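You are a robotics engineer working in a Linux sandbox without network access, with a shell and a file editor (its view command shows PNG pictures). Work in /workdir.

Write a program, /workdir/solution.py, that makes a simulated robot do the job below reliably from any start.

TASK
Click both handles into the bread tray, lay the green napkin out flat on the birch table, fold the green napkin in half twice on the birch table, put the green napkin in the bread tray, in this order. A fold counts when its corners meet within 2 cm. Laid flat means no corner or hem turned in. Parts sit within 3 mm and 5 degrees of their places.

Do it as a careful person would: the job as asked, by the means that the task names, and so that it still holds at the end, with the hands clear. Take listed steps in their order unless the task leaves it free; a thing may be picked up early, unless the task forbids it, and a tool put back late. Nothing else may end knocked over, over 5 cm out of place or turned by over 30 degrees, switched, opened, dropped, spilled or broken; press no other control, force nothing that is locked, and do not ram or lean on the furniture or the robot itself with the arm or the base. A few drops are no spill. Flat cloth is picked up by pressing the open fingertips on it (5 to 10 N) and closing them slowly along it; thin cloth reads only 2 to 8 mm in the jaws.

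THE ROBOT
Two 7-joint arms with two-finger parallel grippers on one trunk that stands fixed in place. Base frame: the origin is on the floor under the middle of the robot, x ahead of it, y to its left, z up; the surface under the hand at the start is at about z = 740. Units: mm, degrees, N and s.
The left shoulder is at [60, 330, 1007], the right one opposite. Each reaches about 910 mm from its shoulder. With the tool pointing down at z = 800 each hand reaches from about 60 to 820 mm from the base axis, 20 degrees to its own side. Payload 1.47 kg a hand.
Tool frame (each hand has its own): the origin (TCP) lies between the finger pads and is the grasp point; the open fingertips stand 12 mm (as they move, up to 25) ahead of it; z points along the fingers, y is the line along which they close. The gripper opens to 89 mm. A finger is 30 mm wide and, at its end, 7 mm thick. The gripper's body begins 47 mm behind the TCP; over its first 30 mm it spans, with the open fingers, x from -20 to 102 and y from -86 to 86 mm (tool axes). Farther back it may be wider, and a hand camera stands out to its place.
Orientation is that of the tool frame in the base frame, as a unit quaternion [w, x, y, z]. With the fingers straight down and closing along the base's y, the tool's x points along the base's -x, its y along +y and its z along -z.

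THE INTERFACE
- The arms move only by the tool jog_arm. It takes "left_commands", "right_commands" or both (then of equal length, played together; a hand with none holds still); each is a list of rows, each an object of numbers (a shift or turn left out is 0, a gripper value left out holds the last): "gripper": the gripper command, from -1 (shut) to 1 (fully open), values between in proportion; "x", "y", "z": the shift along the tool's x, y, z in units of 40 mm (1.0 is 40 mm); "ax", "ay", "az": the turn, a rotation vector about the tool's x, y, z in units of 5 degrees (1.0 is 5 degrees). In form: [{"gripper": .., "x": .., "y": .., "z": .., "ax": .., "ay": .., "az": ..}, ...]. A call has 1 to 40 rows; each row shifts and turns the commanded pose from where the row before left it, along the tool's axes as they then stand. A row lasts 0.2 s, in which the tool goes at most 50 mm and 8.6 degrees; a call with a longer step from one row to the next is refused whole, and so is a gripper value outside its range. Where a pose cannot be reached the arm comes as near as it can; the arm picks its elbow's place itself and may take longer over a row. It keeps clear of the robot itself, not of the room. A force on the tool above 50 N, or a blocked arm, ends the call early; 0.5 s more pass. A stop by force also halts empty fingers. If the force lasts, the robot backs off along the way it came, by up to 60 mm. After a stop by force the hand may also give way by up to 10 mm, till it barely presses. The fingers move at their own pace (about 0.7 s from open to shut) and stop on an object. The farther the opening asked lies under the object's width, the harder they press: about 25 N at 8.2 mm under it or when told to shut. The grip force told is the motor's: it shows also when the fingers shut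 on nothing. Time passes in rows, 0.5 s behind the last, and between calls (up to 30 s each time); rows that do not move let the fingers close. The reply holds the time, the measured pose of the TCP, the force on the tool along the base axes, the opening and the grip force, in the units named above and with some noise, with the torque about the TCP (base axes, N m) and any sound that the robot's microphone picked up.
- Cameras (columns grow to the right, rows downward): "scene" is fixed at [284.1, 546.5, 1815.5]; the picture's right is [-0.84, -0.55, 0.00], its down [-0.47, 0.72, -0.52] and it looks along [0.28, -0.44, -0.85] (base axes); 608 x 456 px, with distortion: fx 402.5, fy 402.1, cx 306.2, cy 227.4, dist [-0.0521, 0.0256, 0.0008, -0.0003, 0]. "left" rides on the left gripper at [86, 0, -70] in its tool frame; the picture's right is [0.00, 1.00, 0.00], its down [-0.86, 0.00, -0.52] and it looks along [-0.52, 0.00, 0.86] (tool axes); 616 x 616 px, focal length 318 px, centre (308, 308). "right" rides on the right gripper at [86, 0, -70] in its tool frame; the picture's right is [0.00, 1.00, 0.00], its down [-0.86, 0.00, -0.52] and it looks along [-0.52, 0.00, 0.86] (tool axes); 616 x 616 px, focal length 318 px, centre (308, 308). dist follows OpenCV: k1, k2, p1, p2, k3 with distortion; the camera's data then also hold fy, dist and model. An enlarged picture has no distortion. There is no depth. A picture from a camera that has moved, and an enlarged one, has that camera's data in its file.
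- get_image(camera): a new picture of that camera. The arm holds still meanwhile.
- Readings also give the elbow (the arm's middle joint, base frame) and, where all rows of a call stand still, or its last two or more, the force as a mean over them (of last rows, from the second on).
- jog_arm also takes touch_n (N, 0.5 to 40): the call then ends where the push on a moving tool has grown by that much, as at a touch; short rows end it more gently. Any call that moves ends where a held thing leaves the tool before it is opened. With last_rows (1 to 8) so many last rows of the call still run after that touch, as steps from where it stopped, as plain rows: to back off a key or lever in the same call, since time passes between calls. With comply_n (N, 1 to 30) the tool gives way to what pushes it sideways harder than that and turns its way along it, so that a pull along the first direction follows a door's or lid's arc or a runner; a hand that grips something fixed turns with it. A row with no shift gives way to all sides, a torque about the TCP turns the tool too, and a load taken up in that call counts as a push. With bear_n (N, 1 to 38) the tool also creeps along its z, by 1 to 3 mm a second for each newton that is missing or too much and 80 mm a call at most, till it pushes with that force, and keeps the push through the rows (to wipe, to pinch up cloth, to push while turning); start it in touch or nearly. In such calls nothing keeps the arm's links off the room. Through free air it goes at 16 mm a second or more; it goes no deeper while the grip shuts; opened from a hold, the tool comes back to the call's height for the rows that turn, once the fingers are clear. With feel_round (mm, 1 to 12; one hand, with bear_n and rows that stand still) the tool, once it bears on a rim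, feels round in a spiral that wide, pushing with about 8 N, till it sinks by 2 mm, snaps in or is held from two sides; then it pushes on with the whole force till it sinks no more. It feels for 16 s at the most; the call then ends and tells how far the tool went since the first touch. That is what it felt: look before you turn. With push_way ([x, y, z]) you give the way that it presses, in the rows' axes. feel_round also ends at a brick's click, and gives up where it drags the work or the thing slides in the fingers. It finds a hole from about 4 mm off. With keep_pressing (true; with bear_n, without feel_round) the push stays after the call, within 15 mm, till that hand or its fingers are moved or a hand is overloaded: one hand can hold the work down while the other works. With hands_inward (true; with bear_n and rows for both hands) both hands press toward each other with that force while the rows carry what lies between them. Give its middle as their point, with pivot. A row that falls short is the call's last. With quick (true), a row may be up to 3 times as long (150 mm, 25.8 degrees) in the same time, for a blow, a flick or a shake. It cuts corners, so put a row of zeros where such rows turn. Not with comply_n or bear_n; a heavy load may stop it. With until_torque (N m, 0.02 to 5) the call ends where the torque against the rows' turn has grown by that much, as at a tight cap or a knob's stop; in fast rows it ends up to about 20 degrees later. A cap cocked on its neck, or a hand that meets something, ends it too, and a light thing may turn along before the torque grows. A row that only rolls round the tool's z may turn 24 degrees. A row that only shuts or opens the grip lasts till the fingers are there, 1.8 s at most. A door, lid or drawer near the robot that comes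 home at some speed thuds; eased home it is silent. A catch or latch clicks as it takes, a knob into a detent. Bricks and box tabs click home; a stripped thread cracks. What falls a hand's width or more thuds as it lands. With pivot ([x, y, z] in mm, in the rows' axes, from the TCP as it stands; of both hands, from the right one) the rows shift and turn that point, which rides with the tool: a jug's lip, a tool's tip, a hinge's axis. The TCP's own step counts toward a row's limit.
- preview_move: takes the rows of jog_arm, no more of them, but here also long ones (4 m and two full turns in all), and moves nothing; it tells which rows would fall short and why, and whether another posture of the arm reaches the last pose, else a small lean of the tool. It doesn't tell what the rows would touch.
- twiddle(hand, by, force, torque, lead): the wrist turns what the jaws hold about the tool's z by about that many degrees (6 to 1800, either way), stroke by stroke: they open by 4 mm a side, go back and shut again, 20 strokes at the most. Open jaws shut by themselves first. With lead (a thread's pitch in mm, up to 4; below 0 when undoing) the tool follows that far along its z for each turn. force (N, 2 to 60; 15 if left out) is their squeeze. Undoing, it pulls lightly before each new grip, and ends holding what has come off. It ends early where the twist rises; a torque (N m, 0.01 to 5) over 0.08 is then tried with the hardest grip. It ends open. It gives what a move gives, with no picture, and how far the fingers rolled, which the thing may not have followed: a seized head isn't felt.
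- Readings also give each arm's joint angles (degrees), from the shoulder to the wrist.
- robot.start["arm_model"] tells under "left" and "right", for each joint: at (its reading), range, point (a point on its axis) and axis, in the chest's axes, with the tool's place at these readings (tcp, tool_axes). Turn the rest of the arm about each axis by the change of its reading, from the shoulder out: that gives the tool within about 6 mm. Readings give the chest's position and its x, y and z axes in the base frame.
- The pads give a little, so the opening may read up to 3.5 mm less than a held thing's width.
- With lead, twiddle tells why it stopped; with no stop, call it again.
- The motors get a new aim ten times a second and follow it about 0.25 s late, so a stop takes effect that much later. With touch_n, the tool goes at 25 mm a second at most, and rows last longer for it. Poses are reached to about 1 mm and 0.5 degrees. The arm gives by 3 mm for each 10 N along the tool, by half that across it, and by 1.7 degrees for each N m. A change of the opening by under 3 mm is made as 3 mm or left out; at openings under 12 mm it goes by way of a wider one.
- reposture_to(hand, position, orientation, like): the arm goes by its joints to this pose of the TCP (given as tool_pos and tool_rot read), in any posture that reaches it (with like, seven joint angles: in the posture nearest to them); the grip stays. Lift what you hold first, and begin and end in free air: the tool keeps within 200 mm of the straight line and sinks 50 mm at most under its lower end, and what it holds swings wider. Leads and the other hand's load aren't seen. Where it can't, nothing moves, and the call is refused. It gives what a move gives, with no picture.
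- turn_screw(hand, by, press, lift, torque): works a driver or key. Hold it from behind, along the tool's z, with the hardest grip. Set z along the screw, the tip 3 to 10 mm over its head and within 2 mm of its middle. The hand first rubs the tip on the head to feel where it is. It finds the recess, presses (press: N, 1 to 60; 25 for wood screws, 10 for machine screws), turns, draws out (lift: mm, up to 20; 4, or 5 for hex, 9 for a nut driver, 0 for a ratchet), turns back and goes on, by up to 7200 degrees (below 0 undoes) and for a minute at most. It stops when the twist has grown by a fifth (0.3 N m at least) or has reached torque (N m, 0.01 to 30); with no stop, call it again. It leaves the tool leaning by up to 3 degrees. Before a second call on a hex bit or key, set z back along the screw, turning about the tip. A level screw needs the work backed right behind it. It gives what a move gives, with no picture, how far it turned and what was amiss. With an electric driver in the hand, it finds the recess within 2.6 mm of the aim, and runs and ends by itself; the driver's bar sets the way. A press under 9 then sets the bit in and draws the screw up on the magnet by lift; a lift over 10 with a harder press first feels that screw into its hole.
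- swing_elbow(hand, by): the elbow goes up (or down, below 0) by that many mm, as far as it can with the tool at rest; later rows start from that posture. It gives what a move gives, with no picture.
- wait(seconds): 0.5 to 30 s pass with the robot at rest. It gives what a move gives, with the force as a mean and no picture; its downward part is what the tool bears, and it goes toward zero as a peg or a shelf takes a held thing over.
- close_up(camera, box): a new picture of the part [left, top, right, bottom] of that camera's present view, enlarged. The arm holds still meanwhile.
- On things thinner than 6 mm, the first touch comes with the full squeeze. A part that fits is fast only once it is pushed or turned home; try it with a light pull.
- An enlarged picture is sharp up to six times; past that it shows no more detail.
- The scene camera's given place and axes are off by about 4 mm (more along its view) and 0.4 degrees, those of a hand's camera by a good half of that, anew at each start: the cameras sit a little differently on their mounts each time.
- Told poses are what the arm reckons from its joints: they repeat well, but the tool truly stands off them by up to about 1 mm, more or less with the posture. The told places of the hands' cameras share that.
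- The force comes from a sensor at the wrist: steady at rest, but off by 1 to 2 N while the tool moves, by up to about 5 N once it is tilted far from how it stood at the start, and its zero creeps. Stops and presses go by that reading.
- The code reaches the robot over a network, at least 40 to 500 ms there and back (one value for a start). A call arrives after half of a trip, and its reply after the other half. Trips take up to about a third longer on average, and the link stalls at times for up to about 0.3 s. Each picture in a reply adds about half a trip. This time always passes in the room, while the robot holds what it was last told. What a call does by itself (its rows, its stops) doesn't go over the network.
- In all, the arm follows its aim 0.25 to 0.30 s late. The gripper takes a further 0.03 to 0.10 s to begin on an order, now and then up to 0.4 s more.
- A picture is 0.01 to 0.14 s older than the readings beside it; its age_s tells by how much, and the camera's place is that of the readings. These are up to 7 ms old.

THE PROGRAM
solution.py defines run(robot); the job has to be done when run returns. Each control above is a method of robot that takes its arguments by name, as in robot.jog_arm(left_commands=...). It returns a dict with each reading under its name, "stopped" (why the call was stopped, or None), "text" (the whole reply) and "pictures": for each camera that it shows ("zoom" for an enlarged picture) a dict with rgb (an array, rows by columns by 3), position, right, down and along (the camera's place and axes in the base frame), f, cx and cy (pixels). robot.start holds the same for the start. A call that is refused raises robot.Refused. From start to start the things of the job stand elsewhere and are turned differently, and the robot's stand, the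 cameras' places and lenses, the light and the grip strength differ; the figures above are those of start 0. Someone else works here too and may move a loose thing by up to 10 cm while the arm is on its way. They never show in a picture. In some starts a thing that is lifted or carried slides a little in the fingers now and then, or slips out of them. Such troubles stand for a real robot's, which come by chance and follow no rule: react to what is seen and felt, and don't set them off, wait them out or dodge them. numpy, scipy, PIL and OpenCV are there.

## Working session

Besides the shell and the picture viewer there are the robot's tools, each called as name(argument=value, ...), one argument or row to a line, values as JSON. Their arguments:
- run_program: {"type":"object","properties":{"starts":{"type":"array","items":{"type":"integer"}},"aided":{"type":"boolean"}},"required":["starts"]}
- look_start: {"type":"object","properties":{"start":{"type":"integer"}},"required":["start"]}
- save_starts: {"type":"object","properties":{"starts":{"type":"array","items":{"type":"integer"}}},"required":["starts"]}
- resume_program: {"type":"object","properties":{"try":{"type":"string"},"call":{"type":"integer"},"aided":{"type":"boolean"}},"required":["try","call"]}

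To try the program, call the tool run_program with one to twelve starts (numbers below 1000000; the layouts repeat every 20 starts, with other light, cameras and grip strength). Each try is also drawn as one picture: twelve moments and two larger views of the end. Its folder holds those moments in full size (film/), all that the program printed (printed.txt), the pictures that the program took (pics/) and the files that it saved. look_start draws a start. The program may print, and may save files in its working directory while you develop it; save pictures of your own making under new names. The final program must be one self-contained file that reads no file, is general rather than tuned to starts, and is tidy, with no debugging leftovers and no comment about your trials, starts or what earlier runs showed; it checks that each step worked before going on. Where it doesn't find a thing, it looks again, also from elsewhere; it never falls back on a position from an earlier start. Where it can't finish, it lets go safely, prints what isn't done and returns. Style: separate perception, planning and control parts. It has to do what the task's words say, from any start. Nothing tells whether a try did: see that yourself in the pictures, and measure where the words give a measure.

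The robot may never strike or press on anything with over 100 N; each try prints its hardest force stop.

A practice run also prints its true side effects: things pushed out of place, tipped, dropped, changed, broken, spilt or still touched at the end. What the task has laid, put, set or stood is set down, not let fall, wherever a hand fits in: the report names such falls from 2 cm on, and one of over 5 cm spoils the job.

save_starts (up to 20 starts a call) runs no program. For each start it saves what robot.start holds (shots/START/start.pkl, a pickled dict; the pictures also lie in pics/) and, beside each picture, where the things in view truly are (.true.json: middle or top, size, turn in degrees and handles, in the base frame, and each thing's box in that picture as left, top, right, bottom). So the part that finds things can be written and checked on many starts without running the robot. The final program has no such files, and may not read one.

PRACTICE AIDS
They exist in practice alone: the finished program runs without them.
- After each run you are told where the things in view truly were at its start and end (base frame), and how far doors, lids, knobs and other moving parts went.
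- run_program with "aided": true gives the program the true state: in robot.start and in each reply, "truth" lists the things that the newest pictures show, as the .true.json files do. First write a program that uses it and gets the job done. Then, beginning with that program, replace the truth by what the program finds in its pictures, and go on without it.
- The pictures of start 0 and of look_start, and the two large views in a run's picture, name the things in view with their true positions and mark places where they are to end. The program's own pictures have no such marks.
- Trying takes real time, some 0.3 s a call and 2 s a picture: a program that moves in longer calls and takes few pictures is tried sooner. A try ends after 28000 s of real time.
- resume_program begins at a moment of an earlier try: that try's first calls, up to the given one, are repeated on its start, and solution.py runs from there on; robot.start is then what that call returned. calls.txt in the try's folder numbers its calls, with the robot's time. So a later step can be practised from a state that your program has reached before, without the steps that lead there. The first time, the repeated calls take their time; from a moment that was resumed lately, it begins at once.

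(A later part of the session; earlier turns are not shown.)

View /workdir/tmp/m.png

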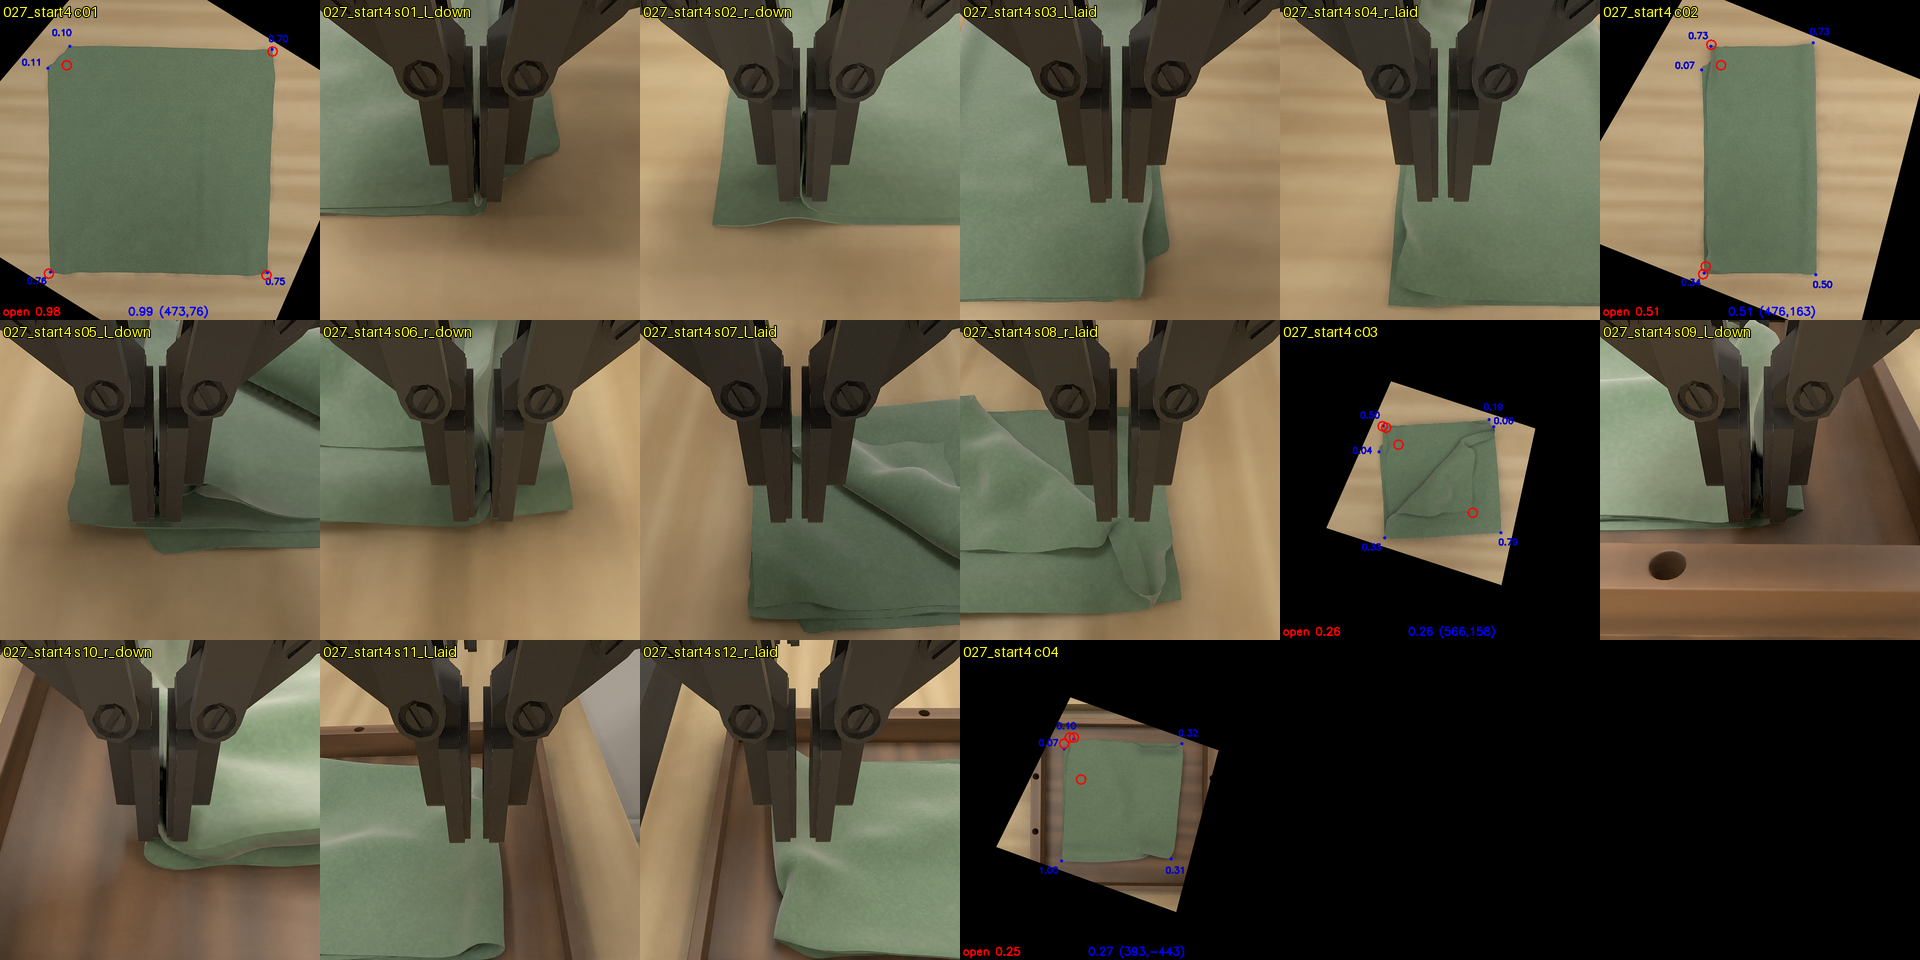

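```bash
cd /workdir; wc -l parts/*.py; cat parts/00_head.py parts/10_see.py
```

```text
  105 parts/00_head.py
  142 parts/10_see.py
  217 parts/11_see_parts.py
   69 parts/12_see_cloth.py
   82 parts/20_plan.py
  112 parts/21_plan_cloth.py
  105 parts/30_ctl.py
   71 parts/31_ctl_cloth.py
    3 parts/39_job.py
  238 parts/40_handles.py
  187 parts/50_napkin.py
 1331 total
"""Fit two handles to a bread tray, then flatten, fold and put away a napkin.

The file has five parts: geometry, perception (pictures to measurements),
planning (measurements to poses), control (poses to motion) and the job.
Lengths are in mm, angles in degrees, all in the robot's base frame.
"""
import math
import re
from dataclasses import dataclass

import cv2
import numpy as np
from scipy import ndimage
from scipy.optimize import least_squares
from scipy.spatial.transform import Rotation

HANDS = ("left", "right")
SHOULDER = {"left": np.array([60., 330., 1007.]), "right": np.array([60., -330., 1007.])}
CAMERA_IN_TOOL = np.array([86., 0., -70.])
FULL_OPENING = 88.9
FINGERTIP = 24.5        # how far the nearly shut fingertips stand ahead of the TCP
TABLE = 740.

NAPKIN = 350.           # side of the napkin
TRAY_SIZE = (272., 256.)
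TRAY_FLOOR, RIM = 748., 772.
SOCKET_OFFSET = 128.5   # from the tray's middle to the holes of an end wall
PEG_SPACING = 80.
COLLAR, PEG_TIP = 41., 61.      # below the axis of a handle's bar
BLOCK_TOP = 766.


class Trouble(Exception):
    """A step that cannot be finished."""


# ---------------------------------------------------------------- geometry
# A pose is [x, y, z, yaw, lean_x, lean_y]. The yaw is not wrapped, so that it
# tells where the wrist is in its range; at 180 the hand camera is on the far
# side. The lean is the fingers' tilt from straight down, as a vector.

def unit(v):
    v = np.asarray(v, float)
    return v / max(np.linalg.norm(v), 1e-9)


def heading(v):
    return math.degrees(math.atan2(v[1], v[0]))


def direction(degrees):
    return np.array([math.cos(math.radians(degrees)), math.sin(math.radians(degrees))])


def left_of(v):
    return np.array([-v[1], v[0]])


def nearest_turn(angle, target, period=360.):
    return angle + period * round((target - angle) / period)


def angle_between(a, b):
    return math.degrees(math.acos(np.clip(unit(a) @ unit(b), -1., 1.)))


def distance(a, b):
    return float(np.linalg.norm(np.asarray(a, float) - b))


def pose(xy, z, yaw, lean=(0., 0.)):
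    return np.array([xy[0], xy[1], z, yaw, lean[0], lean[1]], float)


def lean_matrix(lean):
    return Rotation.from_rotvec([lean[1], -lean[0], 0.], degrees=True).as_matrix()


def tool_axes(p):
    turn = Rotation.from_euler("z", p[3], degrees=True).as_matrix()
    return lean_matrix(p[4:6]) @ turn @ np.diag([-1., 1., -1.])


def pose_of(place, axes, near_yaw):
    """The pose with these tool axes, its yaw as near as can be to a given one."""
    lean = unit(axes[:2, 2]) * angle_between(axes[:, 2], [0, 0, -1])
    yaw = heading(-(lean_matrix(lean).T @ axes)[:, 0])
    return pose(place, place[2], nearest_turn(yaw, near_yaw), lean)


def fit_line(points):
    """Middle, direction (first point to last) and largest miss of a line fit."""
    middle = points.mean(0)
    along = np.linalg.svd(points - middle, full_matrices=False)[2][0]
    if along @ (points[-1] - points[0]) < 0:
        along = -along
    return middle, along, float(np.abs((points - middle) @ left_of(along)).max())


def crossing(p, u, q, v):
    """Where the line through p along u meets the line through q along v."""
    across = u @ left_of(v)
    return p + u * ((q - p) @ left_of(v)) / across if abs(across) > 1e-3 else (p + q) / 2


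# -------------------------------------------------------------- perception

class Picture:
    """A hand camera's picture with its geometry and colour measures."""

    def __init__(self, data):
        self.rgb = np.asarray(data["rgb"])
        self.position = np.array(data["position"], float)
        self.axes = np.array([data["right"], data["down"], data["along"]], float)
        self.focal = data["f"]
        self.centre = np.array([data["cx"], data["cy"]]) - .5
        soft = cv2.GaussianBlur(self.rgb.astype(np.float32), (0, 0), 1.) + 4.
        self.brightness = soft.mean(2)
        self.green = np.log(soft[..., 1] / soft[..., 0])
        self.yellow = np.log(soft[..., 1] / soft[..., 2])
        self.wood = (self.yellow > .22) & (self.green < -.07) & (self.green > -.4)
        lit = self.wood & (self.brightness > 90)
        self.wood_green = float(np.median(self.green[lit])) if lit.sum() > 2000 else -.21

    def pixels(self, points):
        local = (np.asarray(points, float) - self.position) @ self.axes.T
        return self.centre + self.focal * local[..., :2] / np.maximum(local[..., 2:], 1e-3)

    def rays(self, pixels):
        flat = (np.asarray(pixels, float) - self.centre) / self.focal
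        return np.concatenate([flat, np.ones_like(flat[..., :1])], -1) @ self.axes

    def on_level(self, pixels, z):
        rays = self.rays(pixels)
        scale = (z - self.position[2]) / np.minimum(rays[..., 2:], -1e-3)
        return self.position[:2] + scale * rays[..., :2]

    def sample(self, image, xy, z):
        """The image's values at the places xy on the level z (0 outside it)."""
        xy = np.asarray(xy, float)
        uv = self.pixels(np.concatenate([xy, np.full_like(xy[..., :1], z)], -1))
        return ndimage.map_coordinates(image.astype(np.float32), [uv[..., 1], uv[..., 0]], order=1)


def cloth_mask(picture):
    """Pixels of the largest green patch, or None."""
    excess = picture.green - picture.wood_green
    sure = (excess > .29) & (picture.yellow > .1) & (picture.brightness > 25)
    sure = ndimage.binary_opening(sure, iterations=2)
    if sure.sum() < 150:
        return None
    likely = (excess > .14) & (excess + picture.yellow > .31) & (picture.brightness > 18)
    likely &= ndimage.distance_transform_edt(~sure) < picture.focal / 18
    likely = ndimage.binary_opening(ndimage.binary_closing(np.pad(likely, 3, "edge"), iterations=2))[3:-3, 3:-3]
    labels, count = ndimage.label(likely)
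    if not count:
        return None
    sizes = ndimage.sum(sure, labels, range(1, count + 1))
    return ndimage.binary_fill_holes(labels == 1 + np.argmax(sizes))


@dataclass
class Corner:
    """A point of the cloth's outline that juts out."""
    index: int              # place along the outline
    tip: np.ndarray
    ahead: np.ndarray       # directions of the two edges that leave the tip
    back: np.ndarray
    run_ahead: float        # how far these edges stay straight
    run_back: float
    angle: float
    blunt: float            # how far the outline stays short of the tip
    crease: float           # strength of the folds seen near the tip
    clean: float            # 0 to 1: how like a bare, single corner it looks

    @property
    def inward(self):
        return unit(self.ahead + self.back)


class Cloth:
    """The napkin's outline on the table, one point a millimetre, anticlockwise."""

    def __init__(self, picture, mask, level=TABLE + 1):
        self.picture, self.mask, self.level = picture, mask, level
        contours, _ = cv2.findContours(mask.astype(np.uint8), cv2.RETR_EXTERNAL, cv2.CHAIN_APPROX_NONE)
        pixels = max(contours, key=len)[:, 0].astype(float)
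        points = picture.on_level(ndimage.gaussian_filter1d(pixels, 1.2, axis=0, mode="wrap"), level)
        if cv2.contourArea(points.astype(np.float32), oriented=True) < 0:
            points = points[::-1]
        closed = np.vstack([points, points[:1]])
        run = np.r_[0, np.cumsum(np.linalg.norm(np.diff(closed, axis=0), axis=1))]
        steps = np.arange(0, run[-1], 1.)
        self.outline = np.column_stack([np.interp(steps, run, closed[:, k]) for k in (0, 1)])
        moments = cv2.moments(self.outline.astype(np.float32))
        self.area = moments["m00"]
        self.middle = np.array([moments["m10"], moments["m01"]]) / max(self.area, 1.)
        self.creases = self._crease_image()
        self.corners = self._find_corners()

    def span(self, first, last):
        step = 1 if last >= first else -1
        return self.outline[np.arange(first, last + step, step) % len(self.outline)]

    def depth(self, xy):
        """How far the place lies inside the outline (below 0: outside)."""
        return cv2.pointPolygonTest(self.outline.astype(np.float32), (float(xy[0]), float(xy[1])), True)

    def _crease_image(self):
        """Change of log brightness per mm inside the cloth."""
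        pixel = distance(self.picture.position, np.r_[self.middle, self.level]) / self.picture.focal
        inner = ndimage.binary_erosion(self.mask, iterations=int(3 + 3.5 / pixel))
        slope = ndimage.gaussian_gradient_magnitude(np.log(self.picture.brightness), .8 / pixel)
        return slope / pixel * inner

    def _straight_run(self, index, step):
        for length in range(30, int(NAPKIN) + 20, 10):
            if fit_line(self.span(index + 4 * step, index + length * step))[2] > 2.5 + length / 80:
                return length - 10.
        return NAPKIN

    def _find_corners(self):
        ahead = np.roll(self.outline, -14, 0) - self.outline
        back = np.roll(self.outline, 14, 0) - self.outline
        inner = np.degrees(np.arctan2(ahead[:, 0] * back[:, 1] - ahead[:, 1] * back[:, 0],
                                      (ahead * back).sum(1))) % 360
        inner = ndimage.gaussian_filter1d(inner, 1., mode="wrap")
        peaks = (inner == ndimage.minimum_filter1d(inner, 25, mode="wrap")) & (inner < 150)
        return [self._describe(int(i)) for i in np.flatnonzero(peaks)]

    def _describe(self, index):
        p, ahead, miss_ahead = fit_line(self.span(index + 4, index + 26))
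        q, back, miss_back = fit_line(self.span(index - 4, index - 26))
        tip = crossing(p, ahead, q, back)
        blunt = float(np.linalg.norm(self.span(index - 8, index + 8) - tip, axis=1).min())
        if blunt > 4:
            tip = self.outline[index]
        angle = angle_between(ahead, back)
        a, b = np.meshgrid(np.arange(0., 46.), np.arange(0., 46.))
        patch = (tip + a[..., None] * ahead + b[..., None] * back)[np.hypot(a, b) < 45]
        crease = float(np.percentile(self.picture.sample(self.creases, patch, self.level), 98))
        flaws = np.array([(angle - 90) / 16, max(blunt - 1.3, 0) / 1.5,
                          max(max(miss_ahead, miss_back) - .8, 0) / 1.5, min(max(crease - .02, 0) / .04, 1.4)])
        return Corner(index, tip, ahead, back, self._straight_run(index, 1), self._straight_run(index, -1),
                      angle, blunt, crease, float(1 / (1 + flaws @ flaws)))
```

```bash
cd /workdir; cat parts/12_see_cloth.py parts/20_plan.py parts/21_plan_cloth.py
```

```text
class Quad:
    """The four straight sides that fit the cloth's outline best.

    Its corners run anticlockwise: near right, far right, far left, near left."""

    def __init__(self, cloth):
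        box = cv2.boxPoints(cv2.minAreaRect(cloth.outline.astype(np.float32))).astype(float)
        box = np.array(sorted(box, key=lambda corner: heading(corner - box.mean(0))))
        if heading(box[0] - box.mean(0)) > -90:
            box = np.roll(box, 1, 0)
        lines, self.waves = [], []
        for a, b in zip(box, np.roll(box, -1, 0)):
            along = unit(b - a)
            local = (cloth.outline - a) @ np.c_[along, left_of(along)] / distance(a, b)
            beside = (abs(local[:, 0] - .5) < .36) & ((cloth.outline - box.mean(0)) @ left_of(along) < 0)
            points = cloth.outline[beside] if beside.sum() > 10 else np.array([a, b])
            fit = cv2.fitLine(points.astype(np.float32), cv2.DIST_HUBER, 0, .01, .01).ravel().astype(float)
            lines.append((fit[2:], fit[:2]))
            self.waves.append(float(np.abs((points - fit[2:]) @ left_of(fit[:2])).max()))
        self.corners = np.array([crossing(*lines[k - 1], *lines[k]) for k in range(4)])
        self.sides = np.linalg.norm(np.roll(self.corners, -1, 0) - self.corners, axis=1)
        self.gaps = np.array([-cloth.depth(corner) for corner in self.corners])
        self.middle = self.corners.mean(0)

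    def hems(self, k):
        """Directions from a corner to the next one and to the one before."""
        return unit(self.corners[(k + 1) % 4] - self.corners[k]), unit(self.corners[k - 1] - self.corners[k])

    def misfit(self, depth, width):
        """How far the outline is from a clean rectangle of this size."""
        return max(np.abs(self.sides - [depth, width, depth, width]).max(), max(self.waves), self.gaps.max())


def edge_offset(picture, mask, tip, along, inward, stretch, reach=22.):
    """How far inward of its expected line the cloth's edge runs beside a corner, or None."""
    across = np.arange(-reach, reach + 6, .5)
    xy = tip + np.arange(*stretch, 2.)[:, None, None] * along + across[:, None] * inward
    inside = picture.sample(mask, xy, TABLE + 2) > .5
    usable = inside.any(1) & ~inside[:, 0]
    return float(np.median(across[inside.argmax(1)][usable])) if usable.mean() > .6 else None


def corner_near(picture, tip, along, inward):
    """The square corner of the cloth near an expected one, or None; along and inward are its hems."""
    mask = cloth_mask(picture)
    for _ in range(2):
        if mask is None:
            return None
        offsets = [edge_offset(picture, mask, tip, along, inward, (8, 38)),
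                   edge_offset(picture, mask, tip, inward, along, (14, 44))]
        if None in offsets:
            return None
        tip = tip + offsets[0] * inward + offsets[1] * along
    return tip


def finger_offset(picture, tcp, axes):
    """How far to the tool's side the picture shows the fingers, against where they are."""
    offsets = np.arange(-70., 70.1, .25)
    shifts = []
    for ahead in (4., 7., 10.):
        uv = picture.pixels(tcp + np.c_[np.full_like(offsets, 15.), offsets, np.full_like(offsets, ahead)] @ axes.T)
        light = np.log(ndimage.map_coordinates(picture.brightness, uv[:, ::-1].T, order=1))
        steps = np.gradient(ndimage.gaussian_filter1d(light, 1.))
        mirrored = np.correlate(steps, -steps[::-1], "same")
        shifts.append(offsets[np.argmax(mirrored * (abs(offsets) < 12))] / 2)
    return float(np.median(shifts))


# ---------------------------------------------------------------- planning

REACH = 628.            # farthest that the wrist may be from the shoulder


def wrist_distance(hand, p):
    along = tool_axes(p)[:, 2]
    offset = p[:3] - 247. * along - SHOULDER[hand]
    height = offset @ along
    return math.hypot(height, np.linalg.norm(offset - height * along) - 76.)


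def outward(hand, xy):
    return unit(np.asarray(xy[:2], float) - SHOULDER[hand][:2])


def easy_yaw(hand, xy):
    """The yaw in the middle of the wrist's range."""
    return 180. + heading(outward(hand, xy))


def leaned_to_reach(hand, p, way=None):
    """The pose with its fingers tilted outward, or a given way, just enough for the arm to get there."""
    p = p.copy()
    for _ in range(50):
        if wrist_distance(hand, p) <= REACH + 10:
            break
        p[4:6] += outward(hand, p) if way is None else way
    return p


def path_through(poses, step=48., turn=8.):
    """Row by row from the first pose through the others."""
    rows = []
    for a, b in zip(poses[:-1], poses[1:]):
        swing = Rotation.from_matrix(tool_axes(a).T @ tool_axes(b)).magnitude()
        count = max(1, math.ceil(distance(a[:3], b[:3]) / step),
                    math.ceil(max(distance(a[3:], b[3:]), math.degrees(swing)) / turn))
        rows += [a + (b - a) * (i + 1) / count for i in range(count)]
    return rows


def viewing_pose(hand, xy, away, yaw=None, tilt=0.):
    """A pose from which the hand camera sees xy above its fingers, as steeply as it can."""
    yaw = easy_yaw(hand, xy) if yaw is None else yaw
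    side = -direction(yaw)
    while True:
        p = pose(xy, TABLE, yaw, side * (15. + tilt))
        ray = lean_matrix(side * tilt) @ [0., 0., -1.]
        p[:3] -= away * ray + tool_axes(p) @ CAMERA_IN_TOOL
        if wrist_distance(hand, p) < REACH - 8 or tilt > 45:
            return p
        tilt += 3.


def bar_grip(handle, near_yaw, depth=2.):
    """The pose that grips the middle of a handle's bar from its back."""
    options = [pose_of(handle.bar + depth * handle.axes[:, 2], handle.axes * [side, side, 1], near_yaw)
               for side in (1, -1)]
    return min(options, key=lambda p: abs(p[3] - near_yaw))


def backed_off(p, by):
    """The pose drawn back along its fingers."""
    return np.r_[p[:3] - by * tool_axes(p)[:, 2], p[3:]]


def seating_pose(tcp, axes, handle, middle, across, near_yaw):
    """The tool's pose at which the held handle stands on its collars over a pair of holes."""
    goal = seated_handle(middle, middle[2], heading(across))
    if goal.axes[:, 0] @ handle.axes[:, 0] < 0:
        goal.axes = goal.axes * [-1, -1, 1]
    turn = goal.axes @ handle.axes.T
    return pose_of(goal.bar + turn @ (tcp - handle.bar), turn @ axes, near_yaw)


def lying_grips(handle):
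    """Places on a lying handle for the fingertips, each with the line along which they close."""
    legs = [(handle.points([side * PEG_SPACING / 2, 0, 24]), handle.axes[:2, 0]) for side in (1, -1)]
    return [(handle.bar, handle.axes[:2, 2])] + legs


WORK = np.array([460., 80.])    # where the middle of the flat napkin belongs
FLAP = 28.                      # how much of an edge is turned up between the pads
INSET = 13.                     # from a side hem to the middle of the fingers


def finger_reach(opening):
    """How far the fingertips stand ahead of the TCP."""
    return float(np.interp(opening, [5, 20, 40, 60, 75, 89], [24.1, 24.7, 23.6, 20.6, 16.6, 11.8]))


@dataclass
class Pinch:
    """One fingertip stays on the cloth at the anchor while the other slides up to it."""
    anchor: np.ndarray
    out: np.ndarray         # from the anchor toward the sliding finger
    width: float
    near_yaw: float
    tilt: float = 0.        # brings the sliding finger down beside a stack of layers

    @property
    def yaw(self):
        return nearest_turn(heading(self.out) + 90, self.near_yaw, 180)

    def pose(self, opening, level=TABLE + 2):
        p = pose(self.anchor, level, self.yaw, -self.tilt * self.out)
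        axes = tool_axes(p)
        p[:3] += axes[:, 1] * np.sign(axes[:2, 1] @ self.out) * opening / 2 - axes[:, 2] * finger_reach(opening)
        return p

    def suits(self, hand):
        p = self.pose(self.width)
        return wrist_distance(hand, p) < REACH + 14 and abs(p[3] - easy_yaw(hand, p)) < 160 and p[0] > 215


def hem_pinch(tip, hem, side, near_yaw):
    """Gathers a pleat along one hem of a corner and leaves the tip itself flat."""
    inward = left_of(hem) * np.sign(left_of(hem) @ side)
    return Pinch(tip + 50 * hem + 3 * inward, -hem, 35., near_yaw)


def edge_pinch(tip, hem, side, hand, tilt):
    """Turns up an edge of any number of layers beside a corner, with the camera outside."""
    yaw = nearest_turn(heading(hem), easy_yaw(hand, tip))
    return Pinch(tip + INSET * hem + FLAP * side, -side, FLAP + 7, yaw, tilt)


def abreast(middle, z, spacing, yaws, lean=None):
    """Poses of both hands side by side, each leaning as its reach asks."""
    return {hand: leaned_to_reach(hand, pose(np.add(middle, [0, side * spacing / 2]), z, yaws[hand]), lean)
            for hand, side in zip(HANDS, (1, -1))}


def by_hand(legs):
    return {hand: [leg[hand] for leg in legs] for hand in HANDS}


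@dataclass
class Pair:
    """Two corners at the ends of one hem, one for each hand."""
    pinches: dict
    length: float
    turn: float             # brings the hem abreast of the robot
    body: float             # 1 if the cloth then lies beyond the hem, else -1
    score: float


def pair_on(first, second, score):
    """The pair on the hem that runs anticlockwise between two corners, or None if out of reach."""
    hem = second.tip - first.tip
    body = 1. if hem @ direction(65) < 0 else -1.
    ends = [(first.tip, first.ahead, first.back), (second.tip, second.back, second.ahead)]
    ends = dict(zip(HANDS, ends if body > 0 else ends[::-1]))
    turn = nearest_turn(90 - heading(-body * hem), 0)
    pinches = {hand: hem_pinch(*ends[hand], 180 - turn) for hand in HANDS}
    if not all(pinch.suits(hand) for hand, pinch in pinches.items()):
        return None
    return Pair(pinches, float(np.linalg.norm(hem)), turn, body, score - abs(turn) / 900)


def best_pair(cloth):
    """The two neighbouring corners that look most like bare ones, or None."""
    pairs = []
    for first in cloth.corners:
        for second in cloth.corners:
            hem, run = second.tip - first.tip, (second.index - first.index) % len(cloth.outline)
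            if (250 < np.linalg.norm(hem) < NAPKIN + 15 and run < NAPKIN + 35
                    and max(angle_between(first.ahead, hem), angle_between(second.back, -hem)) < 35):
                pairs.append(pair_on(first, second, min(first.clean, second.clean)
                                     + .3 * max(first.clean, second.clean) + np.linalg.norm(hem) / 2000))
    return max(filter(None, pairs), key=lambda pair: pair.score, default=None)


def corner_pinch(hand, corner, toward=None):
    """A pinch along the hem that leads toward a place, else along the straighter one; None if out of reach."""
    hems = [(corner.ahead, corner.back), (corner.back, corner.ahead)]
    if toward is None and corner.run_back > corner.run_ahead:
        hems.reverse()
    if toward is not None and (corner.back - corner.ahead) @ (toward - corner.tip) > 0:
        hems.reverse()
    pinch = hem_pinch(corner.tip, *hems[0], easy_yaw(hand, corner.tip))
    if corner.clean < .3:
        pinch = Pinch(corner.tip + 42 * corner.inward, -corner.inward, 38., pinch.near_yaw)
    return pinch if pinch.suits(hand) else None


def fold_poses(start, end, share):
    """The hand's pose at a share of its way over a fold: up at 45 degrees, and down again."""
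    length = distance(start[:2], end[:2])
    rise = min(share, 1 - share) * length + 8 * math.sin(math.pi * share)
    return np.r_[start[:2] + share * (end[:2] - start[:2]), end[2] + rise, start[3] + share * (end[3] - start[3]), 0, 0]
```

```bash
cd /workdir; cat parts/30_ctl.py parts/31_ctl_cloth.py parts/39_job.py
```

```text
# ----------------------------------------------------------------- control

def grip_value(opening):
    return float(np.clip(2 * opening / FULL_OPENING - 1, -1, 1))


def rows_along(path, openings=()):
    """The rows that lead from the first pose through the others, the first of them with these openings."""
    rows = []
    for last, p in zip(path[:-1], path[1:]):
        axes = tool_axes(last)
        shift = axes.T @ (p[:3] - last[:3]) / 40
        turn = Rotation.from_matrix(axes.T @ tool_axes(p)).as_rotvec(degrees=True) / 5
        rows.append(dict(zip(("x", "y", "z", "ax", "ay", "az"), map(float, np.r_[shift, turn]))))
    for row, opening in zip(rows, openings):
        if opening is not None:
            row["gripper"] = grip_value(opening)
    return rows


class Arms:
    """Moves the hands to poses in the base frame and takes their pictures."""

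    def __init__(self, robot):
        self.robot = robot
        self.reading = robot.start
        self.clicks = 0
        self.camera_offsets = {hand: [] for hand in HANDS}

    def call(self, name, **arguments):
        reply = getattr(self.robot, name)(**arguments)
        if "time" in reply:
            self.reading = reply
        self.clicks += len(re.findall(r"heard:.*(?:snap|click)", reply["text"]))
        return reply

    def axes(self, hand):
        w, x, y, z = self.reading[hand + "_tool_rot"]
        return Rotation.from_quat([x, y, z, w]).as_matrix()

    def pose(self, hand):
        wrist = self.reading[hand + "_joint angles"][6] * (1 if hand == "left" else -1)
        return pose_of(self.place(hand), self.axes(hand), easy_yaw(hand, self.place(hand)) + wrist)

    def place(self, hand):
        return np.array(self.reading[hand + "_tool_pos"], float)

    def gap(self, hand):
        return self.reading[hand + "_finger_gap"]

    def force(self, hand):
        return np.array(self.reading.get(hand + "_mean force", self.reading[hand + "_ft_force"]))

    def jog(self, rows, **options):
        """Play the hands' rows; returns why they were stopped, or None."""
        for first in range(0, max(map(len, rows.values())), 40):
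            commands = {hand + "_commands": r[first:first + 40] for hand, r in rows.items()}
            stopped = self.call("jog_arm", **commands, **options)["stopped"]
            if stopped:
                return stopped
        return None

    def move(self, goals, step=48., turn=8., opening=None, rest=0, **options):
        """Take each hand through its list of poses, in step, and stay there for some rows."""
        routes = {hand: [self.pose(hand)] + list(np.atleast_2d(g)) for hand, g in goals.items()}
        legs = max(map(len, routes.values())) - 1
        paths = {hand: route[:1] for hand, route in routes.items()}
        for k in range(legs):
            ends = {hand: (r[min(k, len(r) - 1)], r[min(k + 1, len(r) - 1)]) for hand, r in routes.items()}
            count = max(len(path_through(e, step, turn)) for e in ends.values())
            for hand, (a, b) in ends.items():
                paths[hand] += [a + (b - a) * (i + 1) / count for i in range(count)]
        openings = opening if isinstance(opening, dict) else dict.fromkeys(goals, opening)
        return self.jog({hand: rows_along(path + path[-1:] * rest, [openings.get(hand)])
                         for hand, path in paths.items()}, **options)

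    def shifted(self, hand, x=0., y=0., z=0.):
        return self.pose(hand) + [x, y, z, 0, 0, 0]

    def grip(self, hands, openings, **options):
        rows = [{"gripper": grip_value(opening)} for opening in openings]
        return self.jog(dict.fromkeys(hands, rows), **options)

    def wait(self, seconds):
        self.call("wait", seconds=seconds)

    def _trued(self, hand, picture):
        """The picture with its camera's place set right by where the fingers show."""
        picture.position -= np.median(self.camera_offsets[hand]) * self.axes(hand)[:, 1]
        return picture

    def picture(self, hand):
        picture = Picture(self.call("get_image", camera=hand)["pictures"][hand])
        self.camera_offsets[hand].append(finger_offset(picture, self.place(hand), self.axes(hand)))
        return self._trued(hand, picture)

    def close_up(self, hand, pixels, margin=12):
        """An enlarged picture of the square around these pixels."""
        low, high = np.min(pixels, 0), np.max(pixels, 0)
        size = int(np.clip((high - low).max() + 2 * margin, 100, 616))
        left, top = np.clip((low + high - size) / 2, 0, 616 - size).astype(int).tolist()
        reply = self.call("close_up", camera=hand, box=[left, top, left + size, top + size])
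        return self._trued(hand, Picture(reply["pictures"]["zoom"]))


class ClothHands:
    """Pinches cloth up from a surface and lets it go again."""

    def __init__(self, arms):
        self.arms = arms
        self.sliding_side = {}      # the side of each tool on which the finger slid

    def holds(self, hands=HANDS):
        return all(.8 < self.arms.gap(hand) < 14 for hand in hands)

    def hover(self, pinches, height):
        goals = {hand: leaned_to_reach(hand, pinch.pose(pinch.width, TABLE + height)) for hand, pinch in pinches.items()}
        over = {hand: np.r_[p[:2], max(p[2], min(self.arms.pose(hand)[2], 900)), p[3:]] for hand, p in goals.items()}
        self.arms.move({hand: [leaned_to_reach(hand, over[hand]), p] for hand, p in goals.items()},
                       opening={hand: pinch.width for hand, pinch in pinches.items()}, rest=1)

    def _slide(self, pinches, openings, **options):
        rows = {hand: rows_along([pinch.pose(opening) for opening in openings[hand]], openings[hand][1:])
                for hand, pinch in pinches.items()}
        return self.arms.jog({hand: [{}] * (6 if options else 0) + r + [{}] for hand, r in rows.items()}, **options)

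    def pinch(self, pinches):
        """Press the open fingertips down and close them; tells whether each hand has cloth."""
        arms = self.arms
        if any(distance(arms.place(hand), pinch.pose(pinch.width)[:3]) > 90 for hand, pinch in pinches.items()):
            self.hover(pinches, 50)
        goals = {hand: pinch.pose(pinch.width, TABLE + 5) for hand, pinch in pinches.items()}
        arms.move({hand: [p + [0, 0, 20, 0, 0, 0], p] for hand, p in goals.items()}, step=16, rest=1)
        if any(distance(arms.place(hand)[:2], p[:2]) > 6 for hand, p in goals.items()):
            return False
        self._slide(pinches, {hand: np.linspace(pinch.width, 0, 7) for hand, pinch in pinches.items()}, bear_n=7)
        for hand, pinch in pinches.items():
            self.sliding_side[hand] = np.sign(arms.axes(hand)[:2, 1] @ pinch.out)
        arms.move({hand: arms.shifted(hand, z=8) for hand in pinches}, opening=0, rest=2)
        return self.holds(pinches)

    def let_go(self, hands=HANDS, opening=36):
        self.arms.grip(hands, [opening / 3, opening])
        self.rise(hands)

    def rise(self, hands=HANDS, by=90):
        self.arms.move({hand: leaned_to_reach(hand, self.arms.shifted(hand, z=by)) for hand in hands})

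    def smooth_out(self, hands=HANDS):
        """Let go on the table, and stroke each pleat flat with the finger that gathered it."""
        arms, strokes = self.arms, {}
        for hand in hands:
            out = unit(arms.axes(hand)[:2, 1] * self.sliding_side[hand])
            strokes[hand] = Pinch(arms.place(hand)[:2], out, 60., arms.pose(hand)[3])
        arms.jog({hand: [{}] * 7 for hand in hands}, bear_n=5)
        self._slide(strokes, dict.fromkeys(hands, [3., 9.]))
        self._slide(strokes, dict.fromkeys(hands, np.linspace(9, 60, 9)), bear_n=6)
        self.rise(hands)

    def lay_flaps(self, way, level):
        """Let go of upright flaps and press them over in this direction."""
        arms = self.arms
        feet = {hand: Pinch(arms.place(hand)[:2], way, 30., arms.pose(hand)[3]) for hand in HANDS}
        self._slide(feet, dict.fromkeys(HANDS, [3., 12., 21., 30.]))

        def at(*stops):
            return {hand: [pose(foot.anchor + ahead * way, level + FINGERTIP + up, foot.yaw) for ahead, up in stops]
                    for hand, foot in feet.items()}

        arms.move(at((15, 40)), step=20)
        arms.move(at((-12, 38), (-12, 20)), step=10, opening=4)
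        arms.move(at((-3, 13), (3, 3)), step=6)
        arms.jog({hand: [{}] * 9 for hand in HANDS}, bear_n=5)
        self.rise()


# ----------------------------------------------------------------- the job

PARK = {"right": pose([380, -330], 1020, 190), "left": pose([380, 380], 1020, 170)}
```

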